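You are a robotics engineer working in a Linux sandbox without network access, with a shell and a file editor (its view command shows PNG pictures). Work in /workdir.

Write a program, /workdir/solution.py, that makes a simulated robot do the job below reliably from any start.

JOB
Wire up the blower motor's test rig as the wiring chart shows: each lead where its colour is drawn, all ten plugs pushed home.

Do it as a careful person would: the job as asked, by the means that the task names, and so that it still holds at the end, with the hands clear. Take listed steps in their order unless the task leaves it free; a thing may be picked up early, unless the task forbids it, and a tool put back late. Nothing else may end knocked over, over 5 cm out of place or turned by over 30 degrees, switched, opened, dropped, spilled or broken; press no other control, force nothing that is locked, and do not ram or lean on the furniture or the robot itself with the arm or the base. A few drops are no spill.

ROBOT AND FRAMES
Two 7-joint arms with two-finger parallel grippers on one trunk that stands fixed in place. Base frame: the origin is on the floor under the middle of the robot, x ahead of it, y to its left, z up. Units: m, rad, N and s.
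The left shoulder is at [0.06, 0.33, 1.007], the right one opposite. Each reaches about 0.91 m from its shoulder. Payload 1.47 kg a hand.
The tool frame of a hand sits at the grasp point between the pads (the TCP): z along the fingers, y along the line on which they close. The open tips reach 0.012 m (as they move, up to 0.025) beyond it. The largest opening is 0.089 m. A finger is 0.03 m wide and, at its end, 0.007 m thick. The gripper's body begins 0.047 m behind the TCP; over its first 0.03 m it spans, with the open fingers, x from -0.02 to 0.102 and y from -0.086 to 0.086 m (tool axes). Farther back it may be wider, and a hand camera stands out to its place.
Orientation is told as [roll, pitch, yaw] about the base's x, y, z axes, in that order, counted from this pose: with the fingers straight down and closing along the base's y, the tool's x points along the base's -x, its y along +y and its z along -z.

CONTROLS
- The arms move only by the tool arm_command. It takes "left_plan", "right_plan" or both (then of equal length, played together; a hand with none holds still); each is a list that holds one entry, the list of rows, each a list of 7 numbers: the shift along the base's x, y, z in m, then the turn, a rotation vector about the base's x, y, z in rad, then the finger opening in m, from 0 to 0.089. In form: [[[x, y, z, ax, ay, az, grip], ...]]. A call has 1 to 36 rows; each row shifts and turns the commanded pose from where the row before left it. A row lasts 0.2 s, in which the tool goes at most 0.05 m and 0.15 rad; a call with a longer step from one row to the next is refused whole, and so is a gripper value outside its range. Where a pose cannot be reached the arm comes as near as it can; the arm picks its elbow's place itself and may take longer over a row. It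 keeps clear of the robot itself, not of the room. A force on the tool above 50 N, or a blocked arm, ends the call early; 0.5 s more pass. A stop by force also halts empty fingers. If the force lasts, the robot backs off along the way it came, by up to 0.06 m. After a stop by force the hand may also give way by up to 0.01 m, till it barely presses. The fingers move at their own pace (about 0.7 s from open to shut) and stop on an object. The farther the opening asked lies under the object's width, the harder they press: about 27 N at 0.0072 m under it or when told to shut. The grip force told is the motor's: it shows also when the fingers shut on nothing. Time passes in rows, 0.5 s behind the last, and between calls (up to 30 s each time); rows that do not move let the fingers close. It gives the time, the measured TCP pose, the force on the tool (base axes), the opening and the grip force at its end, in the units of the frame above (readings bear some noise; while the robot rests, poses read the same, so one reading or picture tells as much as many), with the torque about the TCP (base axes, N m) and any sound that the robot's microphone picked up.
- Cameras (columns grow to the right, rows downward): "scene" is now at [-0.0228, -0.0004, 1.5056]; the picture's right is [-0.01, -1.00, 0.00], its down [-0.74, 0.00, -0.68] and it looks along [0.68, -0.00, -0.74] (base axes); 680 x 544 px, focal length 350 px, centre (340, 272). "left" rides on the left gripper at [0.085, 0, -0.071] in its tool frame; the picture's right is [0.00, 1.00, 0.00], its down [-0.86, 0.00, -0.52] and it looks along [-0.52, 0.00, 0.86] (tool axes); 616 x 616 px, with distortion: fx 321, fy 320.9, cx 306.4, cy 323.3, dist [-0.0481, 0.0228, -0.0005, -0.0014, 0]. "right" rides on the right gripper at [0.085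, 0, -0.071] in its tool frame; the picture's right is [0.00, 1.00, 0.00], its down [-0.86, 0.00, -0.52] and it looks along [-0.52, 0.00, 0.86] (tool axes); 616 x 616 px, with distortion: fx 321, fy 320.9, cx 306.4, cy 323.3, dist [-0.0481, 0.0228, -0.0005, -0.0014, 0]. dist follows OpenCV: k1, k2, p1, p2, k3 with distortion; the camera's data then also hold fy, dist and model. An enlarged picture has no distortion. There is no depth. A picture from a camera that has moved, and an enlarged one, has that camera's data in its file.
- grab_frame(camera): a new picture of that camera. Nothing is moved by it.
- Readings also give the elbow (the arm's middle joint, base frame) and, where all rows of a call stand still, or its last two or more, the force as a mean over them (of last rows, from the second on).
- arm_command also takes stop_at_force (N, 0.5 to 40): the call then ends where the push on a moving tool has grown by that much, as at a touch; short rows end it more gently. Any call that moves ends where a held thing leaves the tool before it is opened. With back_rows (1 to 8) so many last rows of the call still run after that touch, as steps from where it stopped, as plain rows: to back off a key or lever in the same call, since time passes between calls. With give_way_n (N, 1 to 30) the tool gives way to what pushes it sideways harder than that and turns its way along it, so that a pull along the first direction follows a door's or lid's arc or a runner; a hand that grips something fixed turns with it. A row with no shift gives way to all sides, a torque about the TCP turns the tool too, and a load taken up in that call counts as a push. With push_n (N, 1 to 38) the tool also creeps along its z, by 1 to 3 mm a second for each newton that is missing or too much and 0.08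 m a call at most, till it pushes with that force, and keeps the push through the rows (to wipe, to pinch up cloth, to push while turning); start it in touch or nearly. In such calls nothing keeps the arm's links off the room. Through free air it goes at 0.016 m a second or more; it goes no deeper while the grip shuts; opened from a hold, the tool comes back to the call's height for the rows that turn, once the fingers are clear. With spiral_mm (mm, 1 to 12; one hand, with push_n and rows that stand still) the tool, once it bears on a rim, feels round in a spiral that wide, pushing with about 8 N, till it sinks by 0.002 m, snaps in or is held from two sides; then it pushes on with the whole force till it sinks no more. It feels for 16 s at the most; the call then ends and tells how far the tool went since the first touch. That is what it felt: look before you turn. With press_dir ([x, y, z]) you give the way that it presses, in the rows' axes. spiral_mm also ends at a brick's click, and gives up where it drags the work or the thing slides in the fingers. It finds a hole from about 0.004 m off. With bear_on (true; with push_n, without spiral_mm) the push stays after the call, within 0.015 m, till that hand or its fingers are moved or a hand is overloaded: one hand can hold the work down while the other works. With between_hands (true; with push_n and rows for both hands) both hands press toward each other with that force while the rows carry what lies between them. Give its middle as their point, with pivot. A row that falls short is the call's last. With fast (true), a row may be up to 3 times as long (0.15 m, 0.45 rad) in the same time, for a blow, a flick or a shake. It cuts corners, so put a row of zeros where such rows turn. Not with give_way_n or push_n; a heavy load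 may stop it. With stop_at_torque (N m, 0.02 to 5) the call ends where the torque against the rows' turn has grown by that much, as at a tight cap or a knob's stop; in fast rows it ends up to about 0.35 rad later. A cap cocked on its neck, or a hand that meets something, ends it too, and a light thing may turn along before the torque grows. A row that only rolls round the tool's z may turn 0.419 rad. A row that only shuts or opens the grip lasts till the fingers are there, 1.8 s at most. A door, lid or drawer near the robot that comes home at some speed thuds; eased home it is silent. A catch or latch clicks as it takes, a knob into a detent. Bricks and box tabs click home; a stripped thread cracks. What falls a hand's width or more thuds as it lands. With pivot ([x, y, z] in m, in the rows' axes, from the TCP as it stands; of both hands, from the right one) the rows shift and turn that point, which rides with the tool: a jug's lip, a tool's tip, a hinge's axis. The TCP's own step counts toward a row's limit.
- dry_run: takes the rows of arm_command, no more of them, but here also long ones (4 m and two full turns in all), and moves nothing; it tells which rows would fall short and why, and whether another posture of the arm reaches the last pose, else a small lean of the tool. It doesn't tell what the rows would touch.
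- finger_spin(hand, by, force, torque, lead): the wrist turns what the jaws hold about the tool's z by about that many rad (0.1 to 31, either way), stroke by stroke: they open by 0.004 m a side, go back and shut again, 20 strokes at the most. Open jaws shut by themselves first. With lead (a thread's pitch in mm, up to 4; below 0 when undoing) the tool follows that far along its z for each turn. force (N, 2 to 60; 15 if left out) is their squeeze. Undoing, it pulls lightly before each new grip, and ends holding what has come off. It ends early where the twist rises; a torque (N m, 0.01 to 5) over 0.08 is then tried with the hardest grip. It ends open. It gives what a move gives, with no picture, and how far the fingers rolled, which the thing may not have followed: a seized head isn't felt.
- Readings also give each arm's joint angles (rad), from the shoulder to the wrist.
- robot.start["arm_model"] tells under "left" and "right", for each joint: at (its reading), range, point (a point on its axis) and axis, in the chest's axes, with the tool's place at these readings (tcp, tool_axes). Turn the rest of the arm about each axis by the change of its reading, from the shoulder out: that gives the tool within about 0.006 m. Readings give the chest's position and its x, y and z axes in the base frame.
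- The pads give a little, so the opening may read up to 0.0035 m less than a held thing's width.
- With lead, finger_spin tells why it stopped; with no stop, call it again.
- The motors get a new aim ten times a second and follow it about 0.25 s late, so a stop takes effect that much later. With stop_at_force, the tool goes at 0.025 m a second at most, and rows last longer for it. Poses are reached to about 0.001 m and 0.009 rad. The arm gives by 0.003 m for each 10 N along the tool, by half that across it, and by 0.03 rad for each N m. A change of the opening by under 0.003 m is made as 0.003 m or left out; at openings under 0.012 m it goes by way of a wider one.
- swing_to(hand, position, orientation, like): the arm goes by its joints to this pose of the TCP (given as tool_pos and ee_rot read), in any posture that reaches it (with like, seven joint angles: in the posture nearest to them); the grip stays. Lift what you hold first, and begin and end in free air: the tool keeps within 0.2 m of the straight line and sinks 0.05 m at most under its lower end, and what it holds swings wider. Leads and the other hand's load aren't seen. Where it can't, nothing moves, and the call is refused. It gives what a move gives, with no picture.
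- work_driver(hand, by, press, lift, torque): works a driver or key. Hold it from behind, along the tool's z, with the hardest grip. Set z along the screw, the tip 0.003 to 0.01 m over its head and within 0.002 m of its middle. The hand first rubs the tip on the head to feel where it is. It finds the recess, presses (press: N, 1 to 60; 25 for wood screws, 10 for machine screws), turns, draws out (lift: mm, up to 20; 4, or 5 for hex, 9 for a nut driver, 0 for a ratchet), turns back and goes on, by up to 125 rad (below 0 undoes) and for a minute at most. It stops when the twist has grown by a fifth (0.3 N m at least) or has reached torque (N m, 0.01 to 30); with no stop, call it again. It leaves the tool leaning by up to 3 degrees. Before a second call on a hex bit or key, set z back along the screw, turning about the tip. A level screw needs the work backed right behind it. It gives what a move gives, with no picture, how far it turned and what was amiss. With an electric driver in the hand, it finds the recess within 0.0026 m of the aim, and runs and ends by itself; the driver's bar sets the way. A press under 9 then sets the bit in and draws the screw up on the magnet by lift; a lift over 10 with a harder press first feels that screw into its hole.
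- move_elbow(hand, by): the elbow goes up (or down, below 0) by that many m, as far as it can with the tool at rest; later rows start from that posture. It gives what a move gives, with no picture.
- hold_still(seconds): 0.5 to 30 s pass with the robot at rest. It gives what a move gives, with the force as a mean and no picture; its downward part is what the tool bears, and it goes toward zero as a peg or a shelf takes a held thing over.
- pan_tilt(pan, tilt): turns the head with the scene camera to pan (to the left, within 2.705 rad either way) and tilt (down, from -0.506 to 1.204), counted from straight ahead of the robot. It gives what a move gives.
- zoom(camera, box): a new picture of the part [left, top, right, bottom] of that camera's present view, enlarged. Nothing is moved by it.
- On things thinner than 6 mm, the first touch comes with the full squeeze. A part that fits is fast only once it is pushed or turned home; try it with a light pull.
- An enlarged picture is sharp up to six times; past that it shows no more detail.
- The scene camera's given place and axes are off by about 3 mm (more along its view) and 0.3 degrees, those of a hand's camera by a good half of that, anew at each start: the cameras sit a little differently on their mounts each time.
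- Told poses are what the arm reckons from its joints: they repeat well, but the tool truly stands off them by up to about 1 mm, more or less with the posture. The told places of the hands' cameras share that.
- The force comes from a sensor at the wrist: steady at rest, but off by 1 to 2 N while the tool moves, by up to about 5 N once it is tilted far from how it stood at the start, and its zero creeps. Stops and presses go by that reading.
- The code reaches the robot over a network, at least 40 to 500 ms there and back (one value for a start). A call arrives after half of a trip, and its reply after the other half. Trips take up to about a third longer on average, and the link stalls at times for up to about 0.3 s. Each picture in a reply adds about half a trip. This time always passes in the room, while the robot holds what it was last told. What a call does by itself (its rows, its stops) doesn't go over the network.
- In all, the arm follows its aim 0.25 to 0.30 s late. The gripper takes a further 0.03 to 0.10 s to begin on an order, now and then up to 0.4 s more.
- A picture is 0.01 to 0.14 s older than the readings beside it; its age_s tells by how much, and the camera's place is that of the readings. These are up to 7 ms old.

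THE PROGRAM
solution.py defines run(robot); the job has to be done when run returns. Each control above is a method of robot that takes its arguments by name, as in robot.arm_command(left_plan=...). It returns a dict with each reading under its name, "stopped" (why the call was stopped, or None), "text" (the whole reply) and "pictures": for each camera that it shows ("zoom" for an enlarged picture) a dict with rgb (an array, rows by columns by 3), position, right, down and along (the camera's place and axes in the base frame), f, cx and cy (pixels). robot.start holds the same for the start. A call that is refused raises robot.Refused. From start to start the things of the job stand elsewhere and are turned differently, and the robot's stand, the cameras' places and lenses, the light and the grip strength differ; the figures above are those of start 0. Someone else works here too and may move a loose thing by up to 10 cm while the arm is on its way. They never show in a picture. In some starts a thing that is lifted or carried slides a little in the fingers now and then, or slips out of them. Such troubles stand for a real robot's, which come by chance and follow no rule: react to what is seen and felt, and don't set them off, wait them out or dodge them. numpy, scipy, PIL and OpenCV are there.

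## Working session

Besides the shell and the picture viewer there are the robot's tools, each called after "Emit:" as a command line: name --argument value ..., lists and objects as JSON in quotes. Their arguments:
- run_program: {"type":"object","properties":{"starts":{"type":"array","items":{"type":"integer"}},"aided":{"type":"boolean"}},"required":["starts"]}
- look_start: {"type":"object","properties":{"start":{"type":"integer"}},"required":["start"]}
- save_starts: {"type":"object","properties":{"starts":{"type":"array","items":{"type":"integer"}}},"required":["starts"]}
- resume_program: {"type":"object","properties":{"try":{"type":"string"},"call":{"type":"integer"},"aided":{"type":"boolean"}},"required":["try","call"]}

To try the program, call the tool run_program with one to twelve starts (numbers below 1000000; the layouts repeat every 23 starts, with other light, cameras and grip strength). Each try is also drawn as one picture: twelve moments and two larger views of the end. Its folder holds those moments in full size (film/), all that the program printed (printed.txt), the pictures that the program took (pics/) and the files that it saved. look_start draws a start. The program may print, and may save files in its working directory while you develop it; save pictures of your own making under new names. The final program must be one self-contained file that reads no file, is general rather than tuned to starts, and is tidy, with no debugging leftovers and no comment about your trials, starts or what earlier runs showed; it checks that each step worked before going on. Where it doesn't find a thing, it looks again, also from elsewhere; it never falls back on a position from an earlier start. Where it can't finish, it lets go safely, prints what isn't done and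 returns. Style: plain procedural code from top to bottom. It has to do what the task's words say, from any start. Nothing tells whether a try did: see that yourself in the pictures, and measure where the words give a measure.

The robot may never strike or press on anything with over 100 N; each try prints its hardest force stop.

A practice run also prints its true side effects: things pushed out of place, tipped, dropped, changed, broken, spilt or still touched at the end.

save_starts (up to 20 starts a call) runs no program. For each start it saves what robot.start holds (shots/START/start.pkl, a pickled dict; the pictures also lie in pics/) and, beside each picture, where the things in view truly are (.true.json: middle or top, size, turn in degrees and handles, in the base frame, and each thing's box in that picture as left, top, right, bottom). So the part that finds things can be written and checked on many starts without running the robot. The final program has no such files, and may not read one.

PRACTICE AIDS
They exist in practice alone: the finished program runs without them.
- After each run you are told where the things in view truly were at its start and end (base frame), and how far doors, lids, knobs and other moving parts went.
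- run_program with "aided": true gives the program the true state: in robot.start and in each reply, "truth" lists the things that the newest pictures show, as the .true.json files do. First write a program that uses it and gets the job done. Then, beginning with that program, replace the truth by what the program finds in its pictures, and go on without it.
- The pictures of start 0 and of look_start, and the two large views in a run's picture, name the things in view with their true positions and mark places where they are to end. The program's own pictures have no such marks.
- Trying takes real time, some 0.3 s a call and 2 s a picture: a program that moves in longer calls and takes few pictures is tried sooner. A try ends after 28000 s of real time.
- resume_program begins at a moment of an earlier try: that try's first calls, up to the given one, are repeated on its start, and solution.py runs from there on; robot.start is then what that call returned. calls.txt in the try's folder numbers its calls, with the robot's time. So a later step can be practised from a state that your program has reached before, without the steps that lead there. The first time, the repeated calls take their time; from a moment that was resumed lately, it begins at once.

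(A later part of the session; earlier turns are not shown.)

Emit:
run_program --starts '[0]' --aided true

```text
start 0: the program ran to its end; ended at 53 s after 19 calls; force stops 0; side effects: none; picture: runs/013_start0/film.png
truly, at the start (base frame, m): green test lead middle [0.66, 0.305, 0.723]; green plug middle [0.671, 0.488, 0.726], turned -4.0 degrees; green plug middle [0.647, 0.122, 0.726], turned 176.0 degrees; red test lead middle [0.563, -0.138, 0.723]; red plug middle [0.522, 0.041, 0.726], turned 13.0 degrees; red plug middle [0.604, -0.316, 0.726], turned -167.0 degrees; blue test lead middle [0.639, 0.173, 0.723]; blue plug middle [0.678, 0.352, 0.726], turned -17.0 degrees; blue plug middle [0.612, -0.009, 0.726], turned 173.0 degrees; black test lead middle [0.57, -0.241, 0.723]; black plug middle [0.548, -0.059, 0.726], turned 6.0 degrees; black plug middle [0.593, -0.423, 0.726], turned -173.0 degrees; yellow test lead middle [0.572, 0.251, 0.723]; yellow plug middle [0.555, 0.434, 0.726], turned 5.0 degrees; yellow plug middle [0.589, 0.069, 0.726], turned -175.0 degrees
truly, at the end (base frame, m): green test lead middle [0.66, 0.305, 0.723]; green plug middle [0.671, 0.488, 0.726], turned -4.0 degrees; green plug middle [0.647, 0.122, 0.726], turned 176.0 degrees; red test lead middle [0.563, -0.138, 0.723]; red plug middle [0.522, 0.041, 0.726], turned 13.0 degrees; red plug middle [0.604, -0.316, 0.726], turned -167.0 degrees; blue test lead middle [0.639, 0.173, 0.723]; blue plug middle [0.678, 0.352, 0.726], turned -17.0 degrees; blue plug middle [0.612, -0.009, 0.726], turned 173.0 degrees; black test lead middle [0.57, -0.241, 0.723]; black plug middle [0.548, -0.059, 0.726], turned 6.0 degrees; black plug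 middle [0.593, -0.423, 0.726], turned -173.0 degrees; yellow test lead middle [0.572, 0.251, 0.723]; yellow plug middle [0.555, 0.434, 0.726], turned 5.0 degrees; yellow plug middle [0.589, 0.069, 0.726], turned -175.0 degrees
swing 4.2 [0.3398, 0.5806, 0.9805] [0.0, -0.002, 0.6] [-2.159, 1.368, 2.121, 2.217, -1.061, 1.862, -2.349] [-0.0591, 0.5892, 1.093] None
swing 9.1 [0.3396, -0.5798, 0.9803] [0.003, 0.002, -0.597] [-2.161, 1.368, 2.119, 2.218, -1.058, 1.861, -2.353] [-0.0601, -0.5891, 1.0929] None
swing 15.9 [0.4997, 0.3604, 0.98] [0.004, 0.0, -1.0] [1.468, 0.752, -1.857, 2.068, 0.728, 1.386, 1.497] [0.1289, 0.147, 1.2311] None
0.6 0.19 -70 0.27 every row is in reach
0.6 0.25 -100 0.137 every row is in reach
0.6 0.0 -70 0.07 every row is in reach
0.6 0.0 -90 0.0 left hand would fall short: row 5 (row 5: joint 7 at its end (1 is at the shoulder); short by 0.003 m and 0.052 rad; another posture of the arm reache
0.6 -0.1 -70 -0.05 left hand would fall short: row 5 (row 5: joint 7 at its end (1 is at the shoulder); short by 0.013 m and 0.192 rad; another posture of the arm reache
0.6 0.05 -100 -0.06 left hand would fall short: row 5 (row 5: joint 7 at its end (1 is at the shoulder); short by 0.016 m and 0.157 rad; another posture of the arm reache
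0.6 0.55 -90 0.4 every row is in reach
0.6 0.25 -150 0.1 every row is in reach
go 22.5 [0.6001, 0.0499, 0.8198] [-0.005, -0.175, -0.002] [1.473, 1.175, -1.351, 1.712, 1.23, 1.141, 2.983] [0.138, 0.062, 1.109] True
back 25.8 [0.5006, 0.3598, 0.9802] [0.002, -0.005, -0.995] [1.499, 0.677, -1.848, 2.073, 0.67, 1.34, 1.548] [0.123, 0.1621, 1.2441] True
swing 32.8 [0.3402, 0.5804, 0.9798] [-0.002, 0.004, 0.599] [-2.162, 1.36, 2.114, 2.217, -1.054, 1.854, -2.354] [-0.059, 0.5879, 1.0951] None
swing 40.3 [0.4996, -0.3595, 0.9798] [0.002, 0.0, 1.0] [1.459, 0.761, -1.855, 2.065, 0.738, 1.398, 1.492] [0.1311, -0.1449, 1.229] None
go 44.6 [0.6, -0.0499, 0.8206] [-0.007, -0.175, 0.002] [1.477, 1.183, -1.356, 1.707, 1.223, 1.148, 2.993] [0.1369, -0.061, 1.108] True
back 47.1 [0.4997, -0.3611, 0.9796] [0.004, -0.002, 0.998] [1.494, 0.674, -1.847, 2.072, 0.665, 1.344, 1.545] [0.1231, -0.1632, 1.2451] True
swing 53.1 [0.3397, -0.5801, 0.9802] [0.0, 0.003, -0.599] [-2.152, 1.377, 2.121, 2.215, -1.063, 1.873, -2.346] [-0.0572, -0.5902, 1.0912] None
```

```bash
cd /workdir; cat build.sh; wc -l src/*; cat src/a_head.py; cat src/b_see.py
```

```text
#!/bin/bash
cd /workdir
cat src/a_head.py src/b_see.py src/b2_plug.py src/c_move.py src/d_plan.py src/e_act.py > clean.py
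if [ "$1" = clean ]; then cp clean.py solution.py; else cat clean.py src/z_debug.py $1 > solution.py; fi
python3 -m py_compile solution.py && wc -l clean.py && (python3 -m pyflakes clean.py 2>/dev/null; awk 'length>120{print FILENAME": "FNR" long"}' clean.py)
   92 src/a_head.py
  125 src/b2_plug.py
  177 src/b_see.py
  183 src/c_move.py
  193 src/d_plan.py
  248 src/e_act.py
   35 src/x_collect.py
   35 src/x_dry.py
   23 src/x_post.py
   88 src/z_debug.py
 1199 total
"""Wires the blower motor's test rig: each lead goes into the two sockets that the chart draws in its colour."""
import cv2
import numpy as np
from scipy.optimize import least_squares, minimize
from scipy.spatial.transform import Rotation

HANDS = ("left", "right")
SIDE = {"left": 1.0, "right": -1.0}
COLOURS = ("red", "yellow", "green", "blue", "black")
BARE, UNSEEN = 5, 6                      # picture labels besides the indices of COLOURS
X, Y, Z = np.eye(3)
DEG = np.pi / 180

# Sizes of the things, in m. A plug's place is the middle of its body.
BENCH_HEIGHT = 0.72                      # only for the first look; the rig then gives the true height
SOCKET_HEIGHT = 0.045
SOCKET_ROW = np.array([box * 0.135 + side * 0.027 for box in (2, 1, 0, -1, -2) for side in (1, -1)])
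RIG_HALF_WIDTH, BOX_HEIGHT, BOX_DEPTH, TALLEST_PART = 0.328, 0.10, 0.11, 0.19
WORK_HALF_WIDTH = 0.63                   # of the part of the bench that is watched
BODY_HALF_LENGTH, BODY_HALF_WIDTH, PIN_LENGTH = 0.015, 0.006, 0.017
CABLE_RADIUS = 0.0025
FINGER_REACH = 0.025                     # of the nearly shut fingers beyond the TCP

TILT = 10 * DEG                          # the hand leans back from the pin, which keeps it off the boxes
SETBACK = 0.0065                         # of the fingers' middle behind the plug's
USUAL_HOLD = {"offset": np.array([-0.0067, 0.0, 0.0235]),            # the plug's middle in the tool's axes
              "turn": Rotation.from_euler("y", np.pi - TILT).as_matrix()}  # the tool's axes in the plug's
HOLD_WINDOW = (240, 325, 372, 457)       # where a hand's camera shows what the fingers hold
SEARCH = 0.0025 * np.array([(0, 0), (0, 1), (0, -1), (1, 0), (-1, 0), (0, 2), (0, -2)])
COMPLIANCE = np.array([0.00015, 0.00015, 0.00022])                   # of the arm, m for each N
CARRY_HEIGHT, CARRY_LANE = 0.07, -0.08   # over the seated plugs, and clear of the boxes
GUARD = 5.0                              # N; less than what pulls a seated plug out


# ---------------------------------------------------------------- geometry

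def turn(axis, angle):
    return Rotation.from_rotvec(np.asarray(axis) * angle).as_matrix()


def attitude(yaw=0.0, pitch=0.0, roll=0.0):
    """Tool axes (columns) for a roll, pitch and yaw as the robot tells them."""
    return Rotation.from_euler("xyz", [roll, pitch, yaw]).as_matrix() @ np.diag([-1.0, 1.0, -1.0])


def heading(yaw):
    return np.array([np.cos(yaw), np.sin(yaw), 0.0])


def wrap(angle):
    return (angle + np.pi) % (2 * np.pi) - np.pi


def lattice(xs, ys, zs):
    return np.stack(np.meshgrid(xs, ys, zs, indexing="ij"), -1).squeeze()


def project(picture, points):
    """Pixel places of points of the base frame."""
    rel = np.asarray(points, float) - picture["position"]
    depth = np.maximum(rel @ picture["along"], 1e-3)
    x, y = rel @ picture["right"] / depth, rel @ picture["down"] / depth
    if picture.get("dist") is not None:
        k1, k2, p1, p2, k3 = picture["dist"]
        r2 = np.minimum(x * x + y * y, 4.0)
        gain = 1 + r2 * (k1 + r2 * (k2 + r2 * k3))
        x, y = (x * gain + 2 * p1 * x * y + p2 * (r2 + 2 * x * x),
                y * gain + p1 * (r2 + 2 * y * y) + 2 * p2 * x * y)
    return np.stack([picture["cx"] + picture["f"] * x, picture["cy"] + picture.get("fy", picture["f"]) * y], -1)


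def resample(picture, points):
    """The picture's colours at a grid of points, and which of them it shows."""
    uv = project(picture, points).astype(np.float32)
    height, width = picture["rgb"].shape[:2]
    shown = (uv[..., 0] > 1) & (uv[..., 0] < width - 2) & (uv[..., 1] > 1) & (uv[..., 1] < height - 2)
    return cv2.remap(picture["rgb"].astype(np.float32), uv[..., 0], uv[..., 1], cv2.INTER_LINEAR), shown


def disc(diameter):
    return cv2.getStructuringElement(cv2.MORPH_ELLIPSE, (diameter, diameter))


def blobs(mask, least):
    """The connected parts of a mask with at least so many pixels, the largest first."""
    count, index, stats, _ = cv2.connectedComponentsWithStats(mask.astype(np.uint8))
    order = sorted(range(1, count), key=lambda k: -stats[k, cv2.CC_STAT_AREA])
    return [index == k for k in order if stats[k, cv2.CC_STAT_AREA] >= least]


def opened(mask, diameter):
    return cv2.morphologyEx(mask.astype(np.uint8), cv2.MORPH_OPEN, disc(diameter)) > 0


# ---------------------------------------------------------------- seeing the bench

def hue_labels(tint):
    """Index in COLOURS of each pixel of a white-balanced picture; BARE where it has no clear hue."""
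    hue, saturation, value = cv2.split(cv2.cvtColor(tint.astype(np.float32), cv2.COLOR_RGB2HSV))
    vivid = (saturation > 0.26) & (saturation * value > 0.15)
    labels = np.full(hue.shape, BARE, np.uint8)
    for index, (middle, reach) in enumerate(((355, 25), (50, 25), (132, 38), (220, 32))):
        labels[vivid & (np.abs((hue - middle + 180) % 360 - 180) < reach)] = index
    return labels


def plan_view(picture, corner, size, cell, rig, lowest_row=None):
    """The picture laid flat on the bench, with a colour label for each cell."""
    corner = np.array([corner[0], corner[1], rig["bench"]])
    points = corner + lattice(np.arange(0, size[0], cell), np.arange(0, size[1], cell), [0.0])
    rgb, usable = resample(picture, points)
    eye = np.asarray(picture["position"], float)
    view = {"eye": eye, "corner": corner, "cell": cell}
    if lowest_row is not None:
        usable &= project(picture, points)[..., 1] < lowest_row
    if "origin" in rig:
        local, local_eye = to_rig(rig, points), to_rig(rig, eye)
        share = np.clip(local[..., 0] / np.maximum(local[..., 0] - local_eye[0], 1e-3), 0, 1)
        across_face = local[..., 1] + share * (local_eye[1] - local[..., 1])
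        behind = np.minimum(np.abs(across_face), np.abs(local[..., 1])) < RIG_HALF_WIDTH + 0.008
        usable &= ~(behind & (local[..., 0] > -0.005))
        usable &= (local[..., 0] > -rig["apron"]) & (np.abs(local[..., 1]) < WORK_HALF_WIDTH)
    white = np.median(rgb[usable], 0) if usable.any() else np.ones(3)
    tint = cv2.GaussianBlur(rgb / np.maximum(white, 1.0).astype(np.float32), (0, 0), 0.7)
    labels = hue_labels(tint)
    grey = tint.mean(-1)
    span = int(0.026 / cell) | 1
    ground = cv2.morphologyEx(np.where(labels == BARE, grey, 0), cv2.MORPH_CLOSE, np.ones((span, span)))
    shade = grey / np.maximum(cv2.blur(ground, (span // 2, span // 2)), 0.2)
    coloured = cv2.dilate(np.uint8(labels != BARE), disc(int(0.003 / cell) | 1)) > 0
    labels[(shade < 0.62) & ~coloured] = COLOURS.index("black")
    labels[~usable] = UNSEEN
    return dict(view, labels=labels, tint=tint)


def cells_of(view, points):
    """Where points at any height appear in a plan view, as (row, column)."""
    points = np.asarray(points, float)
    eye = view["eye"]
    stretch = (view["corner"][2] - eye[2]) / (points[..., 2:] - eye[2])
    return (eye[:2] + (points[..., :2] - eye[:2]) * stretch - view["corner"][:2]) / view["cell"]


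def point_of(view, cell, height):
    """The point so high over the bench that appears at a cell of a plan view."""
    flat = view["corner"] + np.array([cell[0], cell[1], 0.0]) * view["cell"]
    return flat + (view["eye"] - flat) * height / (view["eye"][2] - flat[2])


def labels_at(view, points):
    cells = np.round(cells_of(view, points)).astype(int)
    limit = np.array(view["labels"].shape) - 1
    kept = np.clip(cells, 0, limit)
    return np.where((kept == cells).all(-1), view["labels"][kept[..., 0], kept[..., 1]], UNSEEN)


def to_rig(rig, points):
    """Base frame to the rig's: origin on the bench under the middle of the socket row, x into the boxes."""
    return (np.asarray(points, float) - rig["origin"]) @ turn(Z, rig["yaw"])


def from_rig(rig, points):
    return rig["origin"] + np.asarray(points, float) @ turn(Z, rig["yaw"]).T


def socket_place(rig, socket):
    return from_rig(rig, [0.0, SOCKET_ROW[socket], SOCKET_HEIGHT])


def find_rig(view):
    """Rough place of the rig, from the foot of the yellow ammeter in its middle, and the bench's depth before it."""
    cell = view["cell"]
    for meter in blobs(opened(view["labels"] == COLOURS.index("yellow"), int(0.025 / cell)), 0.004 / cell ** 2):
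        rows, columns = np.nonzero(meter)
        foot = columns[rows < rows.min() + 0.02 / cell]
        if abs(np.ptp(foot) * cell - 0.117) > 0.015:
            continue
        middle = (foot.min() + foot.max()) / 2
        face = rows[np.abs(columns - middle) < 0.03 / cell].min()
        strip = np.median(view["tint"][:face, int(middle - 0.2 / cell):int(middle + 0.2 / cell)], axis=1)
        off_bench = np.nonzero((np.ptp(strip, axis=-1) > 0.16 * strip.max(-1))[:int(face - 0.18 / cell)])[0]
        edge = off_bench.max() if len(off_bench) else 0
        origin = point_of(view, (face, middle), 0.0)
        return {"origin": origin, "yaw": 0.0, "bench": origin[2], "apron": (face - edge) * cell - 0.004}
    return None


def read_chart(picture):
    """The colours of the chart's ten terminal dots from left to right, or None."""
    rgb = cv2.GaussianBlur(picture["rgb"].astype(np.float32), (0, 0), 0.8)
    tint = rgb / np.maximum(cv2.morphologyEx(rgb, cv2.MORPH_CLOSE, np.ones((27, 27))), 1.0)
    for size in (7, 9, 11, 5):
        _, _, stats, centres = cv2.connectedComponentsWithStats(np.uint8(opened(tint.min(-1) < 0.6, size)))
        width, height = stats[:, cv2.CC_STAT_WIDTH], stats[:, cv2.CC_STAT_HEIGHT]
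        spots = np.round(centres[(width < 3 * size) & (np.abs(width - height) < 0.5 * width)]).astype(int)
        spots = spots[np.argsort(spots[:, 0])]
        for row in spots[:, 1]:
            dots = spots[np.abs(spots[:, 1] - row) < size]
            inks = tint[None, dots[:, 1], dots[:, 0]]
            chart = ["black" if ink.max() < 0.45 else (*COLOURS, None)[label]
                     for ink, label in zip(inks[0], hue_labels(inks)[0])]
            if len(chart) == len(SOCKET_ROW) and all(chart.count(colour) == 2 for colour in COLOURS):
                return chart
    return None


def ring_centre(picture, rig, socket, reach):
    """Pixel place of a socket: the spot near its expected place about which the box's face is most nearly round."""
    cell, radius = 0.0005, 22
    steps = np.arange(-int(reach / cell) - radius, int(reach / cell) + radius + 1)
    middle = np.array([0.0, SOCKET_ROW[socket], SOCKET_HEIGHT])
    patch, shown = resample(picture, from_rig(rig, middle + lattice([0.0], steps * cell, steps * cell)))
    if not shown.all():
        return None
    span = np.arange(-radius, radius + 1)
    band = np.hypot(*np.meshgrid(span, span)) // 1.5
    inside = np.float32(band < radius // 1.5)
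    overall = (cv2.filter2D(patch, -1, inside) ** 2).sum(-1) / inside.sum()
    total = cv2.filter2D((patch ** 2).sum(-1), -1, inside) - overall
    round_part = sum((cv2.filter2D(patch, -1, np.float32(band == k)) ** 2).sum(-1) / (band == k).sum()
                     for k in range(int(radius // 1.5))) - overall
    score = (round_part / np.maximum(total, 1.0))[radius:-radius, radius:-radius]
    i, j = np.unravel_index(np.argmax(score[1:-1, 1:-1]), (len(score) - 2,) * 2)
    near = score[i:i + 3, j:j + 3]
    if near[1, 1] < 0.6 or near[1, 1] < near.max():
        return None
    offset = [0.0] + [k + 1 + radius + steps[0] + 0.5 * (a - c) / min(a - 2 * b + c, -1e-6)
                      for k, (a, b, c) in ((i, near[:, 1]), (j, near[1]))]
    return project(picture, from_rig(rig, middle + cell * np.array(offset)))


def fit_rig(pictures, rig):
    """The rig's place as one hand's camera sees it, from the sockets in several pictures, or None."""
    for reach in (0.014, 0.005):
        sightings = [(picture, socket, ring_centre(picture, rig, socket, reach))
                     for picture in pictures for socket in range(len(SOCKET_ROW))
                     if abs(socket_place(rig, socket)[1] - picture["position"][1]) < 0.175]
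        sightings = [sighting for sighting in sightings if sighting[2] is not None]
        if len(sightings) < 8:
            return None

        def misses(pose):
            trial = {"origin": pose[:3], "yaw": pose[3]}
            return np.concatenate([project(picture, socket_place(trial, socket)) - seen
                                   for picture, socket, seen in sightings])

        fit = least_squares(misses, [*rig["origin"], rig["yaw"]], loss="soft_l1", f_scale=0.5, x_scale=0.001)
        rig = dict(rig, origin=fit.x[:3], yaw=fit.x[3], bench=fit.x[2])
    return rig if np.median(np.abs(fit.fun)) < 1.0 else None


def loose_plugs(view):
    """The plugs that lie on the bench: thick spots of a lead, pointing away from their cable."""
    cell, found = view["cell"], []
    for index, colour in enumerate(COLOURS):
        own = view["labels"] == index
        joined = cv2.morphologyEx(own.astype(np.uint8), cv2.MORPH_CLOSE, disc(int(0.006 / cell) | 1))
        for body in blobs(opened(joined, int(0.011 / cell) | 1), 1.6e-4 / cell ** 2):
            cells = np.argwhere(body)
            middle = cells.mean(0)
            around = np.argwhere(own & ~(cv2.dilate(body.astype(np.uint8), disc(3)) > 0)) - middle
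            distance = np.linalg.norm(around, axis=1) * cell
            stub = around[(distance > 0.017) & (distance < 0.034)]
            if len(stub) * cell ** 2 < 2e-5 or len(cells) * cell ** 2 > 1e-3:
                continue
            tail = stub.mean(0)
            found.append({"colour": colour, "place": point_of(view, middle, BODY_HALF_WIDTH), "pitch": 0.0,
                          "yaw": np.arctan2(-tail[1], -tail[0]), "area": len(cells) * cell ** 2})
    return found
```

```bash
cd /workdir; cat src/b2_plug.py; cat src/c_move.py
```

```text
# ---------------------------------------------------------------- seeing a plug from near by

def plug_axes(yaw, pitch=0.0, roll=0.0):
    """Columns: the way the pin points, the plug's left, its up. Pitch lifts the pin."""
    return turn(Z, yaw) @ turn(Y, -pitch) @ turn(X, roll)


def plug_outline(view, place, yaw, pitch, bloat):
    """Corner points, in a plan view's cells, of a plug's rounded body and of the sleeve behind it."""
    signs = lattice([-1, 1], [-1, 1], [-1, 1]).reshape(-1, 1, 3)
    half = np.array([BODY_HALF_LENGTH, BODY_HALF_WIDTH, BODY_HALF_WIDTH]) + bloat
    body = (signs * (half - 0.001 * (1 - np.eye(3)))).reshape(-1, 3)
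    ring = np.stack([np.zeros(8), np.cos(np.arange(8) * np.pi / 4), np.sin(np.arange(8) * np.pi / 4)], -1)
    sleeve = np.concatenate([ring * (0.0042 + bloat) - X * 0.015, ring * (0.0027 + bloat) - X * 0.025])
    axes = plug_axes(yaw, pitch)
    return [cells_of(view, place + part @ axes.T) for part in (body, sleeve)]


def paint(parts, corner, size):
    canvas = np.zeros((size, size), np.uint8)
    for part in parts:
        cv2.fillConvexPoly(canvas, cv2.convexHull(np.int32((part - corner)[:, ::-1] * 16)), 1, shift=4)
    return canvas


def fit_plug(views, plug):
    """Fits a plug's pose to its colour in several plan views. Adds how well it fits and how much of it is covered."""
    own, size, patches = COLOURS.index(plug["colour"]), 200, []
    for view in views:
        corner = np.round(cells_of(view, plug["place"])).astype(int) - size // 2
        padded = np.pad(view["labels"], size, constant_values=UNSEEN)
        start = np.clip(corner + size, 0, np.array(padded.shape) - size)
        labels = padded[start[0]:start[0] + size, start[1]:start[1] + size]
        weight = cv2.GaussianBlur(np.float32(labels == own) - np.float32(labels == BARE), (0, 0), 1.2)
        patches.append((view, corner, labels, weight))
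    bench = views[0]["corner"][2]
    unit = np.array([0.001, 0.001, 0.001, 3 * DEG, 3 * DEG, 0.0003])
    ray = np.mean([view["eye"] for view in views], 0) - plug["place"]

    def pose(values):
        x, y, rise, yaw, pitch, bloat = values * unit
        return plug["place"] + np.array([x, y, 0.0]) + ray * rise / ray[2], plug["yaw"] + yaw, pitch, bloat

    def cost(values):
        place, yaw, pitch, bloat = pose(values)
        sunk = max(0.0, bench + BODY_HALF_WIDTH + BODY_HALF_LENGTH * abs(np.sin(pitch)) - place[2] - 0.001)
        score = sum((paint(plug_outline(view, place, yaw, pitch, bloat), corner, size) * weight).sum()
                    for view, corner, _, weight in patches)
        return -score / len(views) + 20 * (sunk / 0.001) ** 2 + values[4] ** 2 + 5 * max(0.0, abs(values[5]) - 2) ** 2

    values = np.zeros(6)
    for spread in (3.0, 1.5):
        simplex = values + spread * np.vstack([np.zeros(6), np.eye(6)])
        values = minimize(cost, values, method="Nelder-Mead",
                          options={"initial_simplex": simplex, "xatol": 0.1, "fatol": 1.0, "maxfev": 300}).x
    place, yaw, pitch, _ = pose(values)
    shares = []
    for view, corner, labels, _ in patches:
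        inside = labels[paint(plug_outline(view, place, yaw, pitch, -0.001), corner, size) > 0]
        shares.append(np.bincount(inside, minlength=UNSEEN + 1) / max(1, len(inside)))
    shares = np.array(shares)
    return dict(plug, place=place, yaw=wrap(yaw), pitch=pitch, seen=shares[:, own].mean(), bare=shares[:, BARE].max(),
                covered=np.median(shares[:, :BARE].sum(1) - shares[:, own]))


def run_length(share):
    """How many of the first entries of a profile are high, if it is taken as one step from 1 to 0."""
    return int(np.argmax(np.cumsum(np.r_[0.0, share - 0.5])))


def measure_hold(picture, colour, hold):
    """Where the plug sits between the fingers, from an enlarged picture of the hand's own camera, or None.

    The rows of the body's two ends and of the pin's tip give its place and pitch in the plane of the fingers.
    """
    tcp, axes = picture["tool"]
    marks = np.array([[0.0144, 0, 0.0056], [-0.0146, 0, -0.0053], [0.0310, 0, 0.0012]])

    def mark_pixels(change, side=0.0):
        frame = hold["turn"].T @ turn(Y, -change[2])
        return project(picture, tcp + (hold["offset"] + [change[0], side, change[1]] + marks @ frame.T) @ axes.T)

    (column, front), (_, rear), _ = np.round(mark_pixels(np.zeros(3))).astype(int)
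    per_mm = abs(mark_pixels(np.zeros(3), 0.001)[0, 0] - mark_pixels(np.zeros(3))[0, 0])
    rgb = cv2.GaussianBlur(picture["rgb"].astype(np.float32), (0, 0), 1.2)
    tint = rgb / np.maximum(np.median(rgb[:40], (0, 1)), 1.0)
    labels, grey = hue_labels(tint), tint.mean(-1)
    own = (labels == BARE) & (grey < 0.55) if colour == "black" else labels == COLOURS.index(colour)
    middle, half = (front + rear) // 2, int(9 * per_mm)
    if not 0 < middle < len(rgb) - 20 * per_mm or not 14 * per_mm < column < rgb.shape[1] - 14 * per_mm:
        return None
    lower = np.minimum(grey[middle:], 0.7)
    columns = np.arange(column - int(4.5 * per_mm), column + int(4.5 * per_mm))
    column = min(columns, key=lambda c: np.abs(lower[:, c - half:c] - lower[:, c + half:c:-1]).mean())

    def strip(near, far, side):
        return column + side * np.arange(int(near * per_mm), int(far * per_mm))

    front = middle + run_length(own[middle:, np.r_[strip(2.6, 4.0, 1), strip(2.6, 4.0, -1)]].mean(1)) - 0.5
    rear = middle - min(run_length(own[middle::-1, strip(4.1, 4.9, side)].mean(1)) for side in (1, -1)) + 0.5
    beyond = tint[int(front + 0.5 * per_mm):int(front + 10 * per_mm)]
    if len(beyond) < 5 * per_mm:
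        return None
    sides = [beyond[:, strip(2.3, 3.0, side)].mean(1, keepdims=True) for side in (-1, 1)]
    across = np.arange(-int(1.9 * per_mm), int(1.9 * per_mm) + 1)
    pin = beyond[:, column + across] - (sides[0] + sides[1]) / 2
    sample = pin[:int(per_mm)].mean(0)
    likeness = np.clip((pin * sample).sum((1, 2)) / max((sample ** 2).sum(), 1e-6), 0, 1)
    length = run_length(likeness)
    tip = int(front + 0.5 * per_mm) + length - 0.5
    if np.abs(likeness - (np.arange(len(likeness)) < length)).mean() > 0.2 or length < 1.5 * per_mm:
        return None

    def misses(change):
        front_miss, rear_miss, tip_miss = mark_pixels(change)[:, 1] - [front, rear, tip]
        return np.r_[front_miss / 1.5, rear_miss / 1.5, (tip_miss - front_miss) / 2.5,
                     change / [0.004, 0.002, 8 * DEG]]

    fit = least_squares(misses, np.zeros(3), x_scale=[0.001, 0.001, 0.05])
    if fit.cost > 12:
        return None
    side = (column - mark_pixels(fit.x)[0, 0]) / per_mm * 0.001
    return dict(hold, offset=hold["offset"] + [fit.x[0], side, fit.x[1]], turn=turn(Y, fit.x[2]) @ hold["turn"])


# ---------------------------------------------------------------- moving and looking

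def call(job, control, **arguments):
    """Uses one of the robot's controls and keeps its readings and what was heard."""
    reply = getattr(job["robot"], control)(**arguments)
    job["now"].update(reply)
    job["sounds"] += str(reply.get("heard", ""))
    return reply


def pose_of(job, hand):
    roll, pitch, yaw = job["now"][hand + "_ee_rot"]
    return np.array(job["now"][hand + "_tool_pos"]), attitude(yaw, pitch, roll)


def drawn_back(pose, distance):
    return pose[0] - distance * pose[1][:, 2], pose[1]


def rows_through(start, poses, grip, step, twist):
    rows = []
    for (place, axes), (next_place, next_axes) in zip([start, *poses], poses):
        shift, spin = next_place - place, Rotation.from_matrix(next_axes @ axes.T).as_rotvec()
        count = max(1, int(np.ceil(max(np.linalg.norm(shift) / step, np.linalg.norm(spin) / twist))))
        rows += [[*map(float, shift / count), *map(float, spin / count), float(grip)]] * count
    return rows


def play(job, hand, rows, **options):
    """Runs rows on one arm; True if nothing stopped them."""
    return not any(call(job, "arm_command", **{hand + "_plan": [rows[first:first + 36]]}, **options)["stopped"]
                   for first in range(0, len(rows), 36))


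def move(job, hand, poses, grip, step=0.045, guard=None):
    """Takes the tool through the poses; True if it came to the last one."""
    options = {"stop_at_force": guard} if guard else {}
    if not play(job, hand, rows_through(pose_of(job, hand), poses, grip, step, 0.13), **options):
        return False
    place, axes = pose_of(job, hand)
    askew = Rotation.from_matrix(axes @ poses[-1][1].T).magnitude()
    return np.linalg.norm(place - poses[-1][0]) < 0.005 and askew < 4 * DEG


def set_grip(job, hand, grip):
    play(job, hand, [[0.0] * 6 + [float(grip)]])
    return job["now"][hand + "_finger_gap"]


def stretch(hand, pose):
    """How far the wrist is from the shoulder; the arm is at full stretch near 0.715 m."""
    return np.linalg.norm(drawn_back(pose, 0.28)[0] - [0.06, SIDE[hand] * 0.33, 1.007])


def reachable(job, hand, poses):
    """Whether the arm can go through the poses from where it is."""
    if max(stretch(hand, pose) for pose in poses) > 0.73:
        return False
    rows = rows_through(pose_of(job, hand), poses, job["now"][hand + "_finger_gap"], 4.0, 4.0)
    return hand + " hand would fall short" not in job["robot"].dry_run(**{hand + "_plan": [rows]})


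def park(job, hand):
    """Swings the arm out of the head camera's view, into the posture in which it works."""
    place = np.array([0.34, SIDE[hand] * 0.58, 0.98])
    if np.linalg.norm(pose_of(job, hand)[0] - place) > 0.01:
        call(job, "swing_to", hand=hand, position=place.tolist(), orientation=[0.0, 0.0, SIDE[hand] * 0.6],
             like=[-1.6, 0.6, 1.6, 2.2, -0.6, 1.3, -2.3])


def corrected(job, camera, picture):
    """A picture with the camera's place set right, and with the tool's pose if the camera rides on a hand."""
    if camera == "scene":
        return dict(picture, position=picture["position"] + job["bias"][camera])
    tool = pose_of(job, camera)
    return dict(picture, position=picture["position"] + tool[1] @ job["bias"][camera], tool=tool)


def look(job, camera):
    return corrected(job, camera, call(job, "grab_frame", camera=camera)["pictures"][camera])


def zoom(job, camera, box):
    reply = call(job, "zoom", camera=camera, box=[float(value) for value in box])
    return corrected(job, camera, reply["pictures"]["zoom"])


def head_picture(job, points):
    """An enlarged picture of the part of the head camera's view that holds the points."""
    uv = project(job["scene"], np.reshape(points, (-1, 3)))
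    size = job["scene"]["rgb"].shape[1::-1]
    return zoom(job, "scene", [*np.clip(uv.min(0), 0, size), *np.clip(uv.max(0), 0, size)])


def bench_view(job):
    """Plan view of the whole bench, joined from two pictures of the head camera."""
    rig = job["rig"]["scene"]
    right, left = (plan_view(head_picture(job, lattice([0.47, 0.75], span, [rig["bench"]])),
                             (0.40, -0.8), (0.45, 1.6), 0.001, rig) for span in ([-0.70, 0.03], [-0.03, 0.72]))
    unseen = right["labels"] == UNSEEN
    return dict(right, labels=np.where(unseen, left["labels"], right["labels"]),
                tint=np.where(unseen[..., None], left["tint"], right["tint"]))


def hand_view(job, hand, middle):
    """Plan view of the bench round a point, from the part of a hand's picture that the fingers leave free."""
    picture = look(job, hand)
    place, axes = picture["tool"]
    fingers = project(picture, place + axes @ [0.017, 0.0, FINGER_REACH + 0.002])[1]
    return plan_view(picture, middle[:2] - 0.14, (0.28, 0.28), 0.0005, job["rig"][hand], fingers)


def free_room(view, points, ignored=None):
    """Distance from points on the bench to the nearest thing in a plan view."""
    room = cv2.distanceTransform(np.uint8(np.isin(view["labels"], [BARE, ignored])), cv2.DIST_L2, 3) * view["cell"]
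    cells = np.clip(np.round(cells_of(view, points)).astype(int), 0, np.array(room.shape) - 1)
    return room[cells[..., 0], cells[..., 1]]


# ---------------------------------------------------------------- getting to know the rig

def survey(job):
    """Finds the rig and reads the chart with the head camera; True if both were seen."""
    for tilt in (0.76, 0.70, 0.82, 0.66):
        call(job, "pan_tilt", pan=0.0, tilt=tilt)
        job["scene"], job["rig"]["scene"] = look(job, "scene"), {"bench": BENCH_HEIGHT}
        rig = find_rig(bench_view(job))
        if rig is not None:
            job["rig"]["scene"] = rig
            job["chart"] = read_chart(head_picture(job, from_rig(rig, lattice([0.2], [-0.36, 0.36], [0.15, 0.45]))))
            if job["chart"] is not None:
                return True
    return False


def sight_sockets(job, hand, axes):
    """The rig's place as a hand's camera sees it from several places along the row of sockets, or None."""
    rig = job["rig"]["scene"]
    for distance in (0.055, 0.08):
        pictures = []
        for y in np.linspace(rig["origin"][1] + SIDE[hand] * 0.26, -SIDE[hand] * 0.03, 4):
            move(job, hand, [(np.array([rig["origin"][0] - distance, y, rig["bench"] + 0.165]), axes)], 0.089)
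            pictures.append(look(job, hand))
        fitted = fit_rig(pictures, rig)
        if fitted is not None:
            return fitted
    return None


def feel_bench(job, hand, view, expected):
    """The bench's height as this arm reckons it, from a light touch on a bare spot."""
    spots = from_rig(job["rig"]["scene"], lattice(np.arange(-0.19, -0.085, 0.01),
                                                  SIDE[hand] * np.arange(0.12, 0.5, 0.01), [0.0]).reshape(-1, 3))
    spot = np.r_[spots[np.argmax(free_room(view, spots))][:2], expected + FINGER_REACH]
    above = (spot + 0.12 * Z, attitude())
    move(job, hand, [above, (spot + 0.012 * Z, attitude())], 0.012)
    touched = not play(job, hand, [[0.0, 0.0, -0.001, 0.0, 0.0, 0.0, 0.012]] * 20, stop_at_force=3.0)
    height = pose_of(job, hand)[0][2] - FINGER_REACH
    move(job, hand, [above], 0.024)
    return height if touched else expected


def calibrate(job):
    """Finds the rig exactly for each hand. The felt height of the bench shows how far its camera's place is off."""
    view, axes, felt = bench_view(job), attitude(0.0, -12 * DEG), {}
    for hand in HANDS:
        job["rig"][hand] = sight_sockets(job, hand, axes)
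        if job["rig"][hand] is not None:
            felt[hand] = feel_bench(job, hand, view, job["rig"][hand]["bench"])
        park(job, hand)
    if len(felt) < len(HANDS):
        return False
    for hand in HANDS:
        rig, height = job["rig"][hand], min(felt[hand], min(felt.values()) + 0.001)
        shift = np.array([-0.5, 0.0, 1.0]) * (height - rig["bench"])
        job["bias"][hand] = axes.T @ shift
        rig.update(origin=rig["origin"] + shift, bench=height)
    origin = np.mean([job["rig"][hand]["origin"] for hand in HANDS], 0)
    job["bias"]["scene"] = origin - job["rig"]["scene"]["origin"]
    job["rig"]["scene"].update(origin=origin, bench=origin[2], yaw=np.mean([job["rig"][hand]["yaw"] for hand in HANDS]))
    return True
```

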